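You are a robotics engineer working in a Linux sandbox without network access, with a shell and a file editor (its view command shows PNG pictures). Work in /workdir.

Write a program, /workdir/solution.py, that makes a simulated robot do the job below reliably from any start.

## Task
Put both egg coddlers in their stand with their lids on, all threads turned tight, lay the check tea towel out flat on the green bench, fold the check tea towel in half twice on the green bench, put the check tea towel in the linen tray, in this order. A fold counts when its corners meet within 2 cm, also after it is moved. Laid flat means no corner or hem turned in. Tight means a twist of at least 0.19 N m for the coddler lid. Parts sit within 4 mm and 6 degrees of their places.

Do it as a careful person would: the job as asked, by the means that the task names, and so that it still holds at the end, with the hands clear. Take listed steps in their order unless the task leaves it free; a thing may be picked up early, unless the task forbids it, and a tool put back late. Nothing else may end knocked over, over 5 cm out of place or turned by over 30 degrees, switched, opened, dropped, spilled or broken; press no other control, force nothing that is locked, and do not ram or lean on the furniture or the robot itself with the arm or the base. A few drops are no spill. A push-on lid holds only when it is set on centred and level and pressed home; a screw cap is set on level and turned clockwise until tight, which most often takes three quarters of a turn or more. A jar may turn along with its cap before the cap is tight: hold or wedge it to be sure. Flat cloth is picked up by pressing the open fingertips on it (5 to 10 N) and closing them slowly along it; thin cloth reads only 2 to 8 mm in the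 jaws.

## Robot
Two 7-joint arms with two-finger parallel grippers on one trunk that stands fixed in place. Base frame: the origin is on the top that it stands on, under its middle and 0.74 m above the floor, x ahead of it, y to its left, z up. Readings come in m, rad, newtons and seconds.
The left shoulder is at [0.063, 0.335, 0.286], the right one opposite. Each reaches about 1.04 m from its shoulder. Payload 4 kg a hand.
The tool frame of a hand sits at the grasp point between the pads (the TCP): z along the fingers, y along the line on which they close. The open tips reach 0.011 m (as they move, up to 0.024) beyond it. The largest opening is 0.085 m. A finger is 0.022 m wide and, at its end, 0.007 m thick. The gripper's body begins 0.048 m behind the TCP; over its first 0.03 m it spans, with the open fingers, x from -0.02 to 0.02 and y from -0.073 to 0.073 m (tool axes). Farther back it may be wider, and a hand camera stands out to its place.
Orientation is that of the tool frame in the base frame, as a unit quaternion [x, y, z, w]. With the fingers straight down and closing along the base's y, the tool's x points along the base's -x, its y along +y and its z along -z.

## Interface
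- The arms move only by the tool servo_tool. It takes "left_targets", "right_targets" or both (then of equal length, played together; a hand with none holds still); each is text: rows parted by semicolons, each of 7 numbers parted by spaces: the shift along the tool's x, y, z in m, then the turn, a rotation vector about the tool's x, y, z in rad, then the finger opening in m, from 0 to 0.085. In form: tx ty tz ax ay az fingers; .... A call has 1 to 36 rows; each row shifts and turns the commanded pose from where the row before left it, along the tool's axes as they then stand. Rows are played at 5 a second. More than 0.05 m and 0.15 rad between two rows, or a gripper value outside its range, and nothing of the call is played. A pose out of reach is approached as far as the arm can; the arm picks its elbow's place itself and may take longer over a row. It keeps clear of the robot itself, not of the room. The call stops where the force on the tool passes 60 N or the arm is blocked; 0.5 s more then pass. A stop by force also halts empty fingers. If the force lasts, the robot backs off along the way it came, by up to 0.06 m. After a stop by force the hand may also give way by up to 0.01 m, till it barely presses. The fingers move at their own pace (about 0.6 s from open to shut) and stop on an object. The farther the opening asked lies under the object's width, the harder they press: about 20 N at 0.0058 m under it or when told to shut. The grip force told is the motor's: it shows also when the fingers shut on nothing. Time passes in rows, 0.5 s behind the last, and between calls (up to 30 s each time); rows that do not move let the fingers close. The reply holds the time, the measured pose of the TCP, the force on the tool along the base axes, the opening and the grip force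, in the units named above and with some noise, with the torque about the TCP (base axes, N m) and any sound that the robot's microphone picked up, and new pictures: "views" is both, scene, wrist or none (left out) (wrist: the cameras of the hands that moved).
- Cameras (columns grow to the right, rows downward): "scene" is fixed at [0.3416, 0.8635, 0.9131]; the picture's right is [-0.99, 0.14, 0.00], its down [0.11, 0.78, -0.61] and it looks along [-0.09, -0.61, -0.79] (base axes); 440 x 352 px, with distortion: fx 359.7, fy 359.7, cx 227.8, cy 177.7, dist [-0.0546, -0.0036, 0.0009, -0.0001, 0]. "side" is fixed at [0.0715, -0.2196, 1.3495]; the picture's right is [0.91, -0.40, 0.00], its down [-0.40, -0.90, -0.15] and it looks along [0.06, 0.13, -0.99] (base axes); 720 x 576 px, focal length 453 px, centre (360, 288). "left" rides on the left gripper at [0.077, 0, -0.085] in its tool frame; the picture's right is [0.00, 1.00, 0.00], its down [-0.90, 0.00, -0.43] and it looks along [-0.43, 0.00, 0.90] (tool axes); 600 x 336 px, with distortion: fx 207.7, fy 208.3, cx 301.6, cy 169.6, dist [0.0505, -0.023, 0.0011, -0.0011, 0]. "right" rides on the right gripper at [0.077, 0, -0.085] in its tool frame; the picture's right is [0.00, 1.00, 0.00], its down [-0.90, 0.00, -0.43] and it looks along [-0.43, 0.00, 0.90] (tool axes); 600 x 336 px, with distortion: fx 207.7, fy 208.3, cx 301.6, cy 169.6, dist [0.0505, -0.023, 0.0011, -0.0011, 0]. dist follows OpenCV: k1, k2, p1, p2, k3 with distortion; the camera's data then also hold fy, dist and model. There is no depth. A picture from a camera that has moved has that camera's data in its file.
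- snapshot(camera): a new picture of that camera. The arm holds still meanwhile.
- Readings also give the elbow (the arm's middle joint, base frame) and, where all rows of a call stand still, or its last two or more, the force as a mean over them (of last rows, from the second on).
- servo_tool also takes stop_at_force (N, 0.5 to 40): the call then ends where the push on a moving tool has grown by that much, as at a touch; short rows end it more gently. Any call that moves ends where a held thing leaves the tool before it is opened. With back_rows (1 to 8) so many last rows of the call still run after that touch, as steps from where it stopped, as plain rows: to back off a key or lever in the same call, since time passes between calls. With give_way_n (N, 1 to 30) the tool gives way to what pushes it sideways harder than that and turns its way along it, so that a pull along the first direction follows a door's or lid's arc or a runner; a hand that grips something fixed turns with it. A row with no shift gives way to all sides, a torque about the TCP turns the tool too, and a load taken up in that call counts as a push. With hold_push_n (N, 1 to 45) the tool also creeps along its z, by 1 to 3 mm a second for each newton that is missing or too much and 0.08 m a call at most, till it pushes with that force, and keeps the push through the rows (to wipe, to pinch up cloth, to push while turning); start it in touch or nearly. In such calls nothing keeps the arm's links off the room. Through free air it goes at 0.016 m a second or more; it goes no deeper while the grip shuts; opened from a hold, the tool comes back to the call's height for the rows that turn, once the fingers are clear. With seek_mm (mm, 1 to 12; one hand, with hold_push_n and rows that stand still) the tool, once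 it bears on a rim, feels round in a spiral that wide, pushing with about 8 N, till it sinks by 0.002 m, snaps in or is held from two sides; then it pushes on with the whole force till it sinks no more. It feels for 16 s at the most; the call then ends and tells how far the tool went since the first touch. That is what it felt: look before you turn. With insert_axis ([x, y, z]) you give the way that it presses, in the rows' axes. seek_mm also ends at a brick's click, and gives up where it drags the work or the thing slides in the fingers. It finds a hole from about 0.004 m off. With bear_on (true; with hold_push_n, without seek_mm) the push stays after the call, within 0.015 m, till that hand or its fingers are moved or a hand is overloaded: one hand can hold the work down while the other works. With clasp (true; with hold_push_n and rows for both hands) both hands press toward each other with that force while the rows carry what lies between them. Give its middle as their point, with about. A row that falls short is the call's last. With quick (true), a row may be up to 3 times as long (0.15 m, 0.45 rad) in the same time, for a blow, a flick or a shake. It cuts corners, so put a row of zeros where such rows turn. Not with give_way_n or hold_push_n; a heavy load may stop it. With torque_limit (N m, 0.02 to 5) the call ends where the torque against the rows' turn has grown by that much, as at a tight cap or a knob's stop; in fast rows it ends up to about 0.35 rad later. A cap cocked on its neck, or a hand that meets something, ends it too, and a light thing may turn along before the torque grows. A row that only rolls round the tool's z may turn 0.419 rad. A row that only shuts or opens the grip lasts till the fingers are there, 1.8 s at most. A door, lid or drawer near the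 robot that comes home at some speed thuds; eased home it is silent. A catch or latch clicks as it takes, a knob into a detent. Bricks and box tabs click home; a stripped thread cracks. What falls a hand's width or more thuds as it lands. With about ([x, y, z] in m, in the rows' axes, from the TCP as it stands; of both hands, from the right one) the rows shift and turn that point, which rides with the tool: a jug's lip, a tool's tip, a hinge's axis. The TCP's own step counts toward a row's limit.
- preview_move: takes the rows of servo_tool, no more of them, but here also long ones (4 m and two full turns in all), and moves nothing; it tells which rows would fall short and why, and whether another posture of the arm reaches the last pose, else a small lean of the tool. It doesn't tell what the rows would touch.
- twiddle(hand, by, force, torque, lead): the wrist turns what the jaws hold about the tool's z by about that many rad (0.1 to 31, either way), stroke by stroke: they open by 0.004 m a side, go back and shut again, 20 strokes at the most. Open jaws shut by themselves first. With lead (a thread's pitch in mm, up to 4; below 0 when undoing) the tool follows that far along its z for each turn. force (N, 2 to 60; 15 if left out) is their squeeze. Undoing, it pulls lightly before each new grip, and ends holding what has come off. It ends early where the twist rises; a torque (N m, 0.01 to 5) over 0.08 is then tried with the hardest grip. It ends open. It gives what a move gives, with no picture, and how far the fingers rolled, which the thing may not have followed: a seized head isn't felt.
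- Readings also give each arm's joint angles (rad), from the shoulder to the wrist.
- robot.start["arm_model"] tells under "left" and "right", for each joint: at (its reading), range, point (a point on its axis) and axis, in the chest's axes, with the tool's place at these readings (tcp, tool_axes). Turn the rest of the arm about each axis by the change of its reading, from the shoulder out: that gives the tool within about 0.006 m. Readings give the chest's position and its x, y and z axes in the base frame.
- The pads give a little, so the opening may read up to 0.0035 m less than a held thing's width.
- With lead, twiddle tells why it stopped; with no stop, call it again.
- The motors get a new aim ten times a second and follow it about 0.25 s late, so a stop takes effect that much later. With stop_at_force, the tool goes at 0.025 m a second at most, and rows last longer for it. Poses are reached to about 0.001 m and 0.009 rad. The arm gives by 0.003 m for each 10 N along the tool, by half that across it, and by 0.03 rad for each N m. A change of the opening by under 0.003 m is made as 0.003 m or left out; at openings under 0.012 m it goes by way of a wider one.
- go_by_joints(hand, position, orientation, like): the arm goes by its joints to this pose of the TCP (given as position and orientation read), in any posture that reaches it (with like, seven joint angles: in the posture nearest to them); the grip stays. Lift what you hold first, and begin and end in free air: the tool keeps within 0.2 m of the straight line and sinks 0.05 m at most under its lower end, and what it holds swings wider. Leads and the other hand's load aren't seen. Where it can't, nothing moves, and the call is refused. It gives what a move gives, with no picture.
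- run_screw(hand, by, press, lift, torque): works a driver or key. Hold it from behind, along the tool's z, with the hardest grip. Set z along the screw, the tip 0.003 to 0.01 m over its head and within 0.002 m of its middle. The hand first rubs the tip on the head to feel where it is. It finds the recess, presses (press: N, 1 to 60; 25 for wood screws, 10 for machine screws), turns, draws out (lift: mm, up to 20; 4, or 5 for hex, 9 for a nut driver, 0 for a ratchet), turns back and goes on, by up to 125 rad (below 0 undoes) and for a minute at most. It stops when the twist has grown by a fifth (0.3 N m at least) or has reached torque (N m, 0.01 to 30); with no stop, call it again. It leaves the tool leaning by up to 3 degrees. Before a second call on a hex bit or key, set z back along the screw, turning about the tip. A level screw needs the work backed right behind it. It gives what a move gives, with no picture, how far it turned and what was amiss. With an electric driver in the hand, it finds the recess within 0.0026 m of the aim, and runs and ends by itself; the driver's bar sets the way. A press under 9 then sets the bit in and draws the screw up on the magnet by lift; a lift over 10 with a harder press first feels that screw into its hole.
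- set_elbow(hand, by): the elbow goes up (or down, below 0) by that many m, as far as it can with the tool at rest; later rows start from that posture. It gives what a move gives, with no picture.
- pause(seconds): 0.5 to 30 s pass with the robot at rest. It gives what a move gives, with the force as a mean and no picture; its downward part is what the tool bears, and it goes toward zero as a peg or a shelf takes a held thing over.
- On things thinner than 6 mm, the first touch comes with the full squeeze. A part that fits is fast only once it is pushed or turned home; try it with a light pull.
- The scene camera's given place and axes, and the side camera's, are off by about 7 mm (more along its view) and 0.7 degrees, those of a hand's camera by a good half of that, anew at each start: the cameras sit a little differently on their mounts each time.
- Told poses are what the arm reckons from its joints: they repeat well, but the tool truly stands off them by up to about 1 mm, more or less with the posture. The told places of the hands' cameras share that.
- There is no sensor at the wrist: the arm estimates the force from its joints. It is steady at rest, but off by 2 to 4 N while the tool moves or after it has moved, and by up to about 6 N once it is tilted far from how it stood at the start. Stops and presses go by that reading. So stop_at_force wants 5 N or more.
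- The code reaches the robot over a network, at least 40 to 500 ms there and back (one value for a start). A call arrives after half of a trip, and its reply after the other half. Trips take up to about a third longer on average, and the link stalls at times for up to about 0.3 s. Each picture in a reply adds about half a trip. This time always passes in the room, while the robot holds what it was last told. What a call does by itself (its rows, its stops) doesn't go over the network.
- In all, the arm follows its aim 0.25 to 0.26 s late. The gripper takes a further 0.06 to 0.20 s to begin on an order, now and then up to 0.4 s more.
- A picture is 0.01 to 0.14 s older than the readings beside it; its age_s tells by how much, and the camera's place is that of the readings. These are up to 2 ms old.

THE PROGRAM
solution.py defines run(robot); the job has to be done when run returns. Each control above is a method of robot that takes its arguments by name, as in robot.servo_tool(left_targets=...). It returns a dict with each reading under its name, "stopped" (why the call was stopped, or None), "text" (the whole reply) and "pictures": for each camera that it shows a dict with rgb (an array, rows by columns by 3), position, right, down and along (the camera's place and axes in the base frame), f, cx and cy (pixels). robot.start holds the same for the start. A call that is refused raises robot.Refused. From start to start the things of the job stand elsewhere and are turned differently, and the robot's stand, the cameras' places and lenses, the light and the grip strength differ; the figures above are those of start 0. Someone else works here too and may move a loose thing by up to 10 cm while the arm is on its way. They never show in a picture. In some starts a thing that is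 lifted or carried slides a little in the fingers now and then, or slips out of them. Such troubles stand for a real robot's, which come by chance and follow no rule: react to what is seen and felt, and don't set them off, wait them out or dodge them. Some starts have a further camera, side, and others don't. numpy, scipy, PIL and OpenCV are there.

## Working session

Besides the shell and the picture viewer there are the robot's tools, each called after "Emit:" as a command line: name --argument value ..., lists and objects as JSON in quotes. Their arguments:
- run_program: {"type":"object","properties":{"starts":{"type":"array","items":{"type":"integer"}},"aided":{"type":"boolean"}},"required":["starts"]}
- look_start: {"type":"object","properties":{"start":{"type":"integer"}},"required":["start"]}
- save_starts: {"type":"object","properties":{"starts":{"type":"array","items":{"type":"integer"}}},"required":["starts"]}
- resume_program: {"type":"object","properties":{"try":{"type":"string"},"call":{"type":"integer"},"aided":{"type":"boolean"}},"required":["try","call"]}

Start 0 reads:
time_s: 0.0
left_position: [0.5061, 0.3697, 0.3334]
left_orientation: [0.0, 1.0, 0.0, 0.0]
left_wrist_force: [0.0, 0.0, 0.0]
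left_moment: [0.0, 0.0, 0.0]
left_finger_gap: 0.0852
left_grip_force: 0.0
left_joint angles: [0.511, 0.415, 0.937, 1.395, -0.332, 1.496, -2.733]
left_elbow: [0.216, 0.2513, 0.669]
right_position: [0.5363, -0.088, 0.2748]
right_orientation: [0.0, 1.0, 0.0, 0.0]
right_wrist_force: [0.0, 0.0, 0.0]
right_moment: [0.0, 0.0, 0.0]
right_finger_gap: 0.0852
right_grip_force: 0.0
right_joint angles: [0.199, 0.62, -0.515, 1.176, 0.293, 1.417, 2.464]
right_elbow: [0.2979, -0.2882, 0.63]
chest position: [0.0002, -0.0, 0.2859]
chest axes: [[1.0, 0.0, 0.0], [0.0, 1.0, 0.0], [0.0, 0.0, 1.0]]
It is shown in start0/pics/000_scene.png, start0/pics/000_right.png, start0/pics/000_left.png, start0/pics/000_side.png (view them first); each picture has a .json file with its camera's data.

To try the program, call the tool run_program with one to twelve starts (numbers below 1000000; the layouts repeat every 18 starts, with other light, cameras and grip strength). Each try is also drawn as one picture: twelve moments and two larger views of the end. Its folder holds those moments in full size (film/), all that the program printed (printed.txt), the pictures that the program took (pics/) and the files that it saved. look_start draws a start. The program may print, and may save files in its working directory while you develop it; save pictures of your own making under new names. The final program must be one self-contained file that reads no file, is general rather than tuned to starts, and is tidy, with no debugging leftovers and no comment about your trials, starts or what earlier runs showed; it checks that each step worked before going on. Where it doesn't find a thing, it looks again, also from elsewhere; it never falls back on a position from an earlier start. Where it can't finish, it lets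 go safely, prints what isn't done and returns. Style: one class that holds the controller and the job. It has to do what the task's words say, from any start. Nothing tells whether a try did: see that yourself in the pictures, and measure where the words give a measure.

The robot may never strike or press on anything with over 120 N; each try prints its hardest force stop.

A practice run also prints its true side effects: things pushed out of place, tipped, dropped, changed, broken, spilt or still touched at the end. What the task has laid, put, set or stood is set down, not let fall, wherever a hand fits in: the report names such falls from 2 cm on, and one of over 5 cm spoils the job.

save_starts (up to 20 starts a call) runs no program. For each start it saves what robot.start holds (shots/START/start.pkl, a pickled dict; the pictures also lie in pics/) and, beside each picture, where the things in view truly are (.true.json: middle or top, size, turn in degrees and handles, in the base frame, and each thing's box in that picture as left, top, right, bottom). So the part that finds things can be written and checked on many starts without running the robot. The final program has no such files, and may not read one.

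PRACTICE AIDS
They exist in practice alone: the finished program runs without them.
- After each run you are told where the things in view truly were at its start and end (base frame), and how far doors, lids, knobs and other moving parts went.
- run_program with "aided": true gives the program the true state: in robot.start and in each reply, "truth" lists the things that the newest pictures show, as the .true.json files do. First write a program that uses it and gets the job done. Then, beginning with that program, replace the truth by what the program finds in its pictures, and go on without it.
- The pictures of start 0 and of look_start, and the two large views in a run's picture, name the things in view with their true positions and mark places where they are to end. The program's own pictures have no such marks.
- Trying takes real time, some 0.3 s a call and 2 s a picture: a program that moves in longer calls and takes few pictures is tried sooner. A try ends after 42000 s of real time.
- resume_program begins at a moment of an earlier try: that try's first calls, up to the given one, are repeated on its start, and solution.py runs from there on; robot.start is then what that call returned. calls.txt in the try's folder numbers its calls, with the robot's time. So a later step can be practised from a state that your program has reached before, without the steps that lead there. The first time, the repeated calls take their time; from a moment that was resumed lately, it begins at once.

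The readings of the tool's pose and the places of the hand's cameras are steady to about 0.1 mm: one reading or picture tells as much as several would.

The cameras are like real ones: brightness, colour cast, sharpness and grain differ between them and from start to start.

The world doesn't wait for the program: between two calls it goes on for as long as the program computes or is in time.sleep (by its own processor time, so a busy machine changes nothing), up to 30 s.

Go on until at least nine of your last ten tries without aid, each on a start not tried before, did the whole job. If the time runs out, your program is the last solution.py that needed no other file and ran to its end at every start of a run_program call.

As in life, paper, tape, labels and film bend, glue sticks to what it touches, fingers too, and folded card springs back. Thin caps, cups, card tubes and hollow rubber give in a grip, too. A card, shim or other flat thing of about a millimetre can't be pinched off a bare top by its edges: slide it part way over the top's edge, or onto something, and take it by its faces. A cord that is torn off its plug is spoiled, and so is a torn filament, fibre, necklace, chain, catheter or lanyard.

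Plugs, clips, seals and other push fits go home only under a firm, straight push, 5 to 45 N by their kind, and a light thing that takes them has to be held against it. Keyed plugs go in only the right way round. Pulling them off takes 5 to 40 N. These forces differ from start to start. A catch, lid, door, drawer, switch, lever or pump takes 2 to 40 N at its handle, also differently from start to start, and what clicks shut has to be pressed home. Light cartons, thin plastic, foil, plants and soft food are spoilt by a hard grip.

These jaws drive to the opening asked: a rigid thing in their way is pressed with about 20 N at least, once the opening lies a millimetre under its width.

```bash
cd /workdir; ls -laR . | head -50; for f in start0/pics/*.json; do echo $f; cat $f; echo; done; nproc; free -g; python3 -V
```

```text
.:
total 16
drwxr-xr-x  4 agent agent 4096 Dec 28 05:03 .
drwxr-xr-x 22 root  root  4096 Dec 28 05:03 ..
drwxr-xr-x  2 agent agent 4096 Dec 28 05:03 pics
drwxr-xr-x  3 agent agent 4096 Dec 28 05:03 start0

./pics:
total 8
drwxr-xr-x 2 agent agent 4096 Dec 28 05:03 .
drwxr-xr-x 4 agent agent 4096 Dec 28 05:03 ..

./start0:
total 12
drwxr-xr-x 3 agent agent 4096 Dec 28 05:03 .
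drwxr-xr-x 4 agent agent 4096 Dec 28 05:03 ..
drwxr-xr-x 2 agent agent 4096 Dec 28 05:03 pics

./start0/pics:
total 1392
drwxr-xr-x 2 agent agent   4096 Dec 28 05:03 .
drwxr-xr-x 3 agent agent   4096 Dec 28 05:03 ..
-rw-r--r-- 1 agent agent    271 Jan  1  1970 000_left.json
-rw-r--r-- 1 agent agent 305398 Jan  1  1970 000_left.png
-rw-r--r-- 1 agent agent    272 Jan  1  1970 000_right.json
-rw-r--r-- 1 agent agent 252581 Jan  1  1970 000_right.png
-rw-r--r-- 1 agent agent    278 Jan  1  1970 000_scene.json
-rw-r--r-- 1 agent agent 230307 Jan  1  1970 000_scene.png
-rw-r--r-- 1 agent agent    198 Jan  1  1970 000_side.json
-rw-r--r-- 1 agent agent 603434 Jan  1  1970 000_side.png
start0/pics/000_left.json
{"position": [0.4295, 0.3699, 0.4175], "right": [0.0015, 1.0, 0.0027], "down": [0.903, -0.0026, 0.4296], "along": [0.4296, 0.0018, -0.903], "f": 207.7, "cx": 301.6, "cy": 169.6, "fy": 208.3, "dist": [0.0505, -0.023, 0.0011, -0.0011, 0], "model": "radial", "age_s": 0.048}
start0/pics/000_right.json
{"position": [0.459, -0.0876, 0.359], "right": [0.0009, 1.0, 0.0026], "down": [0.9024, -0.0019, 0.4309], "along": [0.4309, 0.0019, -0.9024], "f": 207.7, "cx": 301.6, "cy": 169.6, "fy": 208.3, "dist": [0.0505, -0.023, 0.0011, -0.0011, 0], "model": "radial", "age_s": 0.051}
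start0/pics/000_scene.json
{"position": [0.3416, 0.8635, 0.9131], "right": [-0.9896, 0.1435, 0.0], "down": [0.1135, 0.7827, -0.6119], "along": [-0.0878, -0.6056, -0.7909], "f": 359.7, "cx": 227.8, "cy": 177.7, "fy": 359.7, "dist": [-0.0546, -0.0036, 0.0009, -0.0001, 0], "model": "radial", "age_s": 0.047}
start0/pics/000_side.json
{"position": [0.0715, -0.2196, 1.3495], "right": [0.9144, -0.4049, 0.0], "down": [-0.4005, -0.9045, -0.1464], "along": [0.0593, 0.1339, -0.9892], "f": 453.4, "cx": 360.0, "cy": 288.0, "age_s": 0.03}
2
               total        used        free      shared  buff/cache   available
Mem:               3           0           3           0           0           3
Swap:              0           0           0
Python 3.13.15
```

View /workdir/start0/pics/000_scene.png

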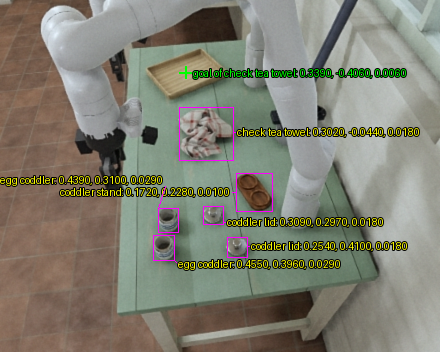

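View /workdir/start0/pics/000_side.png

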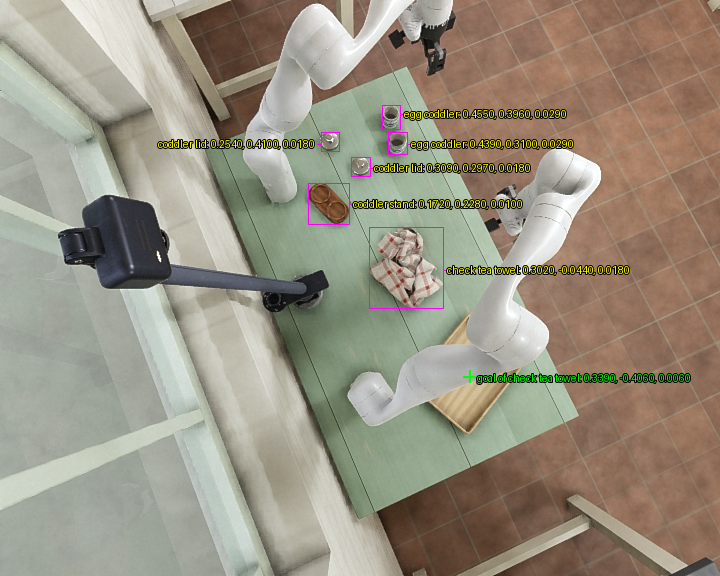

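View /workdir/start0/pics/000_left.png

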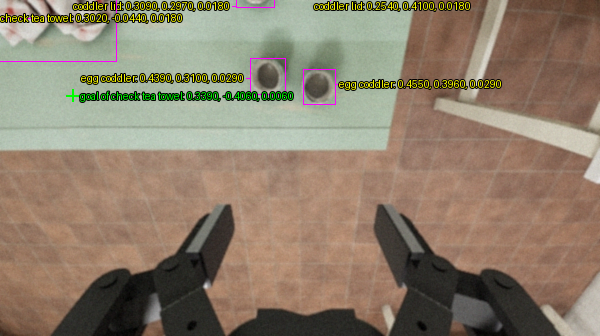

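View /workdir/start0/pics/000_right.png

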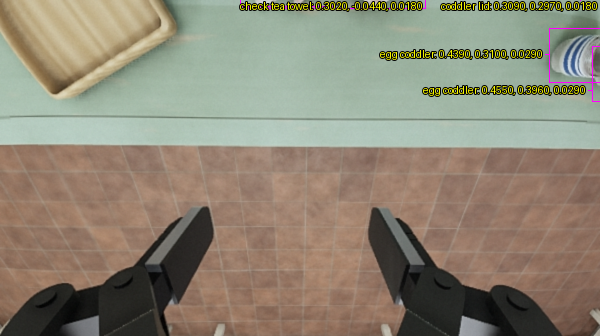

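Emit:
save_starts --starts '[0,1,2,3,4,5,6,7,8,9,10,11,12,13,14,15,16,17]'

```text
shots/0: start.pkl, pics/000_scene.true.json, pics/000_right.true.json, pics/000_left.true.json, pics/000_side.true.json
shots/1: start.pkl, pics/000_scene.true.json, pics/000_right.true.json, pics/000_left.true.json, pics/000_side.true.json
shots/2: start.pkl, pics/000_scene.true.json, pics/000_right.true.json, pics/000_left.true.json, pics/000_side.true.json
shots/3: start.pkl, pics/000_scene.true.json, pics/000_right.true.json, pics/000_left.true.json, pics/000_side.true.json
shots/4: start.pkl, pics/000_scene.true.json, pics/000_right.true.json, pics/000_left.true.json, pics/000_side.true.json
shots/5: start.pkl, pics/000_scene.true.json, pics/000_right.true.json, pics/000_left.true.json, pics/000_side.true.json
shots/6: start.pkl, pics/000_scene.true.json, pics/000_right.true.json, pics/000_left.true.json, pics/000_side.true.json
shots/7: start.pkl, pics/000_scene.true.json, pics/000_right.true.json, pics/000_left.true.json, pics/000_side.true.json
shots/8: start.pkl, pics/000_scene.true.json, pics/000_right.true.json, pics/000_left.true.json, pics/000_side.true.json
shots/9: start.pkl, pics/000_scene.true.json, pics/000_right.true.json, pics/000_left.true.json, pics/000_side.true.json
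shots/10: start.pkl, pics/000_scene.true.json, pics/000_right.true.json, pics/000_left.true.json, pics/000_side.true.json
shots/11: start.pkl, pics/000_scene.true.json, pics/000_right.true.json, pics/000_left.true.json, pics/000_side.true.json
shots/12: start.pkl, pics/000_scene.true.json, pics/000_right.true.json, pics/000_left.true.json, pics/000_side.true.json
shots/13: start.pkl, pics/000_scene.true.json, pics/000_right.true.json, pics/000_left.true.json, pics/000_side.true.json
shots/14: start.pkl, pics/000_scene.true.json, pics/000_right.true.json, pics/000_left.true.json, pics/000_side.true.json
shots/15: start.pkl, pics/000_scene.true.json, pics/000_right.true.json, pics/000_left.true.json, pics/000_side.true.json
shots/16: start.pkl, pics/000_scene.true.json, pics/000_right.true.json, pics/000_left.true.json, pics/000_side.true.json
shots/17: start.pkl, pics/000_scene.true.json, pics/000_right.true.json, pics/000_left.true.json, pics/000_side.true.json
```

```bash
cd /workdir; ls shots/0 shots/0/pics; cat shots/0/pics/000_scene.true.json; echo; python3 -c "
import pickle, numpy as np
d=pickle.load(open('shots/0/start.pkl','rb'))
for k,v in d.items():
    if k=='pictures':
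        for c,p in v.items():
            print(c,{a:(b.shape if hasattr(b,'shape') and b.ndim>1 else b) for a,b in p.items()})
    else: print(k,':',v)
"; python3 -c "import cv2,scipy,numpy,PIL;print(cv2.__version__,scipy.__version__,numpy.__version__,PIL.__version__)"; pip list 2>/dev/null
```

```text
shots/0:
pics
start.pkl

shots/0/pics:
000_left.json
000_left.png
000_left.true.json
000_right.json
000_right.png
000_right.true.json
000_scene.json
000_scene.png
000_scene.true.json
000_side.json
000_side.png
000_side.true.json
{"time_s": 0.0, "things": [{"name": "coddler stand", "centre": [0.172, 0.228, 0.01], "size": [0.072, 0.144, 0.02], "yaw": -160.0, "tilt": 0, "foot_top_z": [0.0, 0.02], "box": [236, 173, 272, 211]}, {"name": "egg coddler", "centre": [0.439, 0.31, 0.029], "size": [0.054, 0.053, 0.058], "yaw": 176.0, "tilt": 0, "foot_top_z": [0.0, 0.058], "box": [158, 208, 178, 232]}, {"name": "egg coddler", "centre": [0.455, 0.396, 0.029], "size": [0.054, 0.053, 0.058], "yaw": 30.0, "tilt": 0, "foot_top_z": [0.0, 0.058], "box": [153, 235, 174, 260]}, {"name": "coddler lid", "centre": [0.254, 0.41, 0.018], "size": [0.058, 0.058, 0.035], "yaw": -158.0, "tilt": 0, "foot_top_z": [0.0, 0.035], "box": [227, 237, 247, 257]}, {"name": "coddler lid", "centre": [0.309, 0.297, 0.018], "size": [0.058, 0.058, 0.035], "yaw": 40.0, "tilt": 0, "foot_top_z": [0.0, 0.035], "box": [203, 206, 223, 224]}, {"name": "check tea towel", "centre": [0.302, -0.044, 0.018], "corners": [[0.358, 0.062, 0.013], [0.205, -0.01, 0.015], [0.277, -0.173, 0.016], [0.389, -0.141, 0.001]], "top_z": 0.055, "own_corners": [[0.331, 0.069, 0.003], [0.247, 0.047, 0.001], [0.262, 0.001, 0.034], [0.377, -0.112, 0.001]], "lies_open": 0.24, "box": [179, 107, 233, 160]}, {"name": "green bench", "top": [0.235, -0.05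, 0.0], "size": [1.18, 0.68], "yaw": 90.0}, {"name": "dry tray", "top": [0.339, -0.406, 0.006], "size": [0.201, 0.261], "yaw": 116.0}]}
stopped : None
text : time_s: 0.0
left_position: [0.5061, 0.3697, 0.3334]
left_orientation: [0.0, 1.0, 0.0, 0.0]
left_wrist_force: [0.0, 0.0, 0.0]
left_moment: [0.0, 0.0, 0.0]
left_finger_gap: 0.0852
left_grip_force: 0.0
left_joint angles: [0.511, 0.415, 0.937, 1.395, -0.332, 1.496, -2.733]
left_elbow: [0.216, 0.2513, 0.669]
right_position: [0.5363, -0.088, 0.2748]
right_orientation: [0.0, 1.0, 0.0, 0.0]
right_wrist_force: [0.0, 0.0, 0.0]
right_moment: [0.0, 0.0, 0.0]
right_finger_gap: 0.0852
right_grip_force: 0.0
right_joint angles: [0.199, 0.62, -0.515, 1.176, 0.293, 1.417, 2.464]
right_elbow: [0.2979, -0.2882, 0.63]
chest position: [0.0002, -0.0, 0.2859]
chest axes: [[1.0, 0.0, 0.0], [0.0, 1.0, 0.0], [0.0, 0.0, 1.0]]
time_s : 0.0
left_position : [0.5061, 0.3697, 0.3334]
left_orientation : [0.0, 1.0, 0.0, 0.0]
left_wrist_force : [0.0, 0.0, 0.0]
left_moment : [0.0, 0.0, 0.0]
left_finger_gap : 0.0852
left_grip_force : 0.0
left_joint angles : [0.511, 0.415, 0.937, 1.395, -0.332, 1.496, -2.733]
left_elbow : [0.216, 0.2513, 0.669]
right_position : [0.5363, -0.088, 0.2748]
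right_orientation : [0.0, 1.0, 0.0, 0.0]
right_wrist_force : [0.0, 0.0, 0.0]
right_moment : [0.0, 0.0, 0.0]
right_finger_gap : 0.0852
right_grip_force : 0.0
right_joint angles : [0.199, 0.62, -0.515, 1.176, 0.293, 1.417, 2.464]
right_elbow : [0.2979, -0.2882, 0.63]
chest position : [0.0002, -0.0, 0.2859]
chest axes : [[1.0, 0.0, 0.0], [0.0, 1.0, 0.0], [0.0, 0.0, 1.0]]
scene {'position': array([0.3416, 0.8635, 0.9131]), 'right': array([-0.9896,  0.1435,  0.    ]), 'down': array([ 0.1135,  0.7827, -0.6119]), 'along': array([-0.0878, -0.6056, -0.7909]), 'f': 359.7, 'cx': 227.8, 'cy': 177.7, 'fy': 359.7, 'dist': array([-0.0546, -0.0036,  0.0009, -0.0001,  0.    ]), 'model': 'radial', 'age_s': 0.047, 'rgb': (352, 440, 3)}
right {'position': array([ 0.459 , -0.0876,  0.359 ]), 'right': array([9.0e-04, 1.0e+00, 2.6e-03]), 'down': array([ 0.9024, -0.0019,  0.4309]), 'along': array([ 0.4309,  0.0019, -0.9024]), 'f': 207.7, 'cx': 301.6, 'cy': 169.6, 'fy': 208.3, 'dist': array([ 0.0505, -0.023 ,  0.0011, -0.0011,  0.    ]), 'model': 'radial', 'age_s': 0.051, 'rgb': (336, 600, 3)}
left {'position': array([0.4295, 0.3699, 0.4175]), 'right': array([0.0015, 1.    , 0.0027]), 'down': array([ 0.903 , -0.0026,  0.4296]), 'along': array([ 0.4296,  0.0018, -0.903 ]), 'f': 207.7, 'cx': 301.6, 'cy': 169.6, 'fy': 208.3, 'dist': array([ 0.0505, -0.023 ,  0.0011, -0.0011,  0.    ]), 'model': 'radial', 'age_s': 0.048, 'rgb': (336, 600, 3)}
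side {'position': array([ 0.0715, -0.2196,  1.3495]), 'right': array([ 0.9144, -0.4049,  0.    ]), 'down': array([-0.4005, -0.9045, -0.1464]), 'along': array([ 0.0593,  0.1339, -0.9892]), 'f': 453.4, 'cx': 360.0, 'cy': 288.0, 'age_s': 0.03, 'rgb': (576, 720, 3)}
arm_model : {'left': {'at': [0.51191, 0.41609, 0.93654, 1.39417, -0.33161, 1.4961, -2.73371], 'range': [[-3.05433, 3.05433], [-2.19911, 2.19911], [-3.05433, 3.05433], [0.03491, 2.53073], [-3.05433, 3.05433], [-2.04204, 2.04204], [-3.05433, 3.05433]], 'point': [[0.06, 0.33, -0.1283], [0.0626, 0.3347, 0.0], [0.1399, 0.2986, 0.1925], [0.2163, 0.2513, 0.3828], [0.4093, 0.3281, 0.3651], [0.5064, 0.3698, 0.3571], [0.5063, 0.3697, 0.1897]], 'axis': [[0.0, 0.0, -1.0], [0.4899, 0.8718, 0.0], [0.3524, -0.198, 0.9147], [-0.352, 0.8776, 0.3256], [0.9156, 0.3951, -0.0751], [-0.3961, 0.9182, 0.0009], [-0.0008, 0.0006, -1.0]], 'slides': [False, False, False, False, False, False, False], 'tcp': [0.5062, 0.3698, 0.0476], 'tool_axes': [[-1.0, 0.0006, 0.0008], [0.0006, 1.0, 0.0006], [-0.0008, 0.0006, -1.0]]}, 'right': {'at': [0.19967, 0.61872, -0.51487, 1.17583, 0.29339, 1.41686, 2.46388], 'range': [[-3.05433, 3.05433], [-2.19911, 2.19911], [-3.05433, 3.05433], [0.03491, 2.53073], [-3.05433, 3.05433], [-2.04204, 2.04204], [-3.05433, 3.05433]], 'point': [[0.06, -0.33, -0.1283], [0.0611, -0.3353, 0.0], [0.1819, -0.3173, 0.1714], [0.2979, -0.2882, 0.3446], [0.4548, -0.1541, 0.3146], [0.5363, -0.0884, 0.2985], [0.5363, -0.0882, 0.131]], 'axis': [[0.0, 0.0, 1.0], [-0.1983, 0.9801, 0.0], [-0.5685, -0.115, -0.8146], [-0.5657, 0.7735, 0.2856], [-0.77, -0.6195, 0.1526], [-0.6269, 0.7791, -0.0001], [-0.0007, -0.0004, 1.0]], 'slides': [False, False, False, False, False, False, False], 'tcp': [0.5364, -0.0881, -0.011], 'tool_axes': [[-1.0, 0.0003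, -0.0007], [0.0003, 1.0, 0.0004], [0.0007, 0.0004, -1.0]]}}
4.12.0 1.16.1 2.3.5 12.3.0
```

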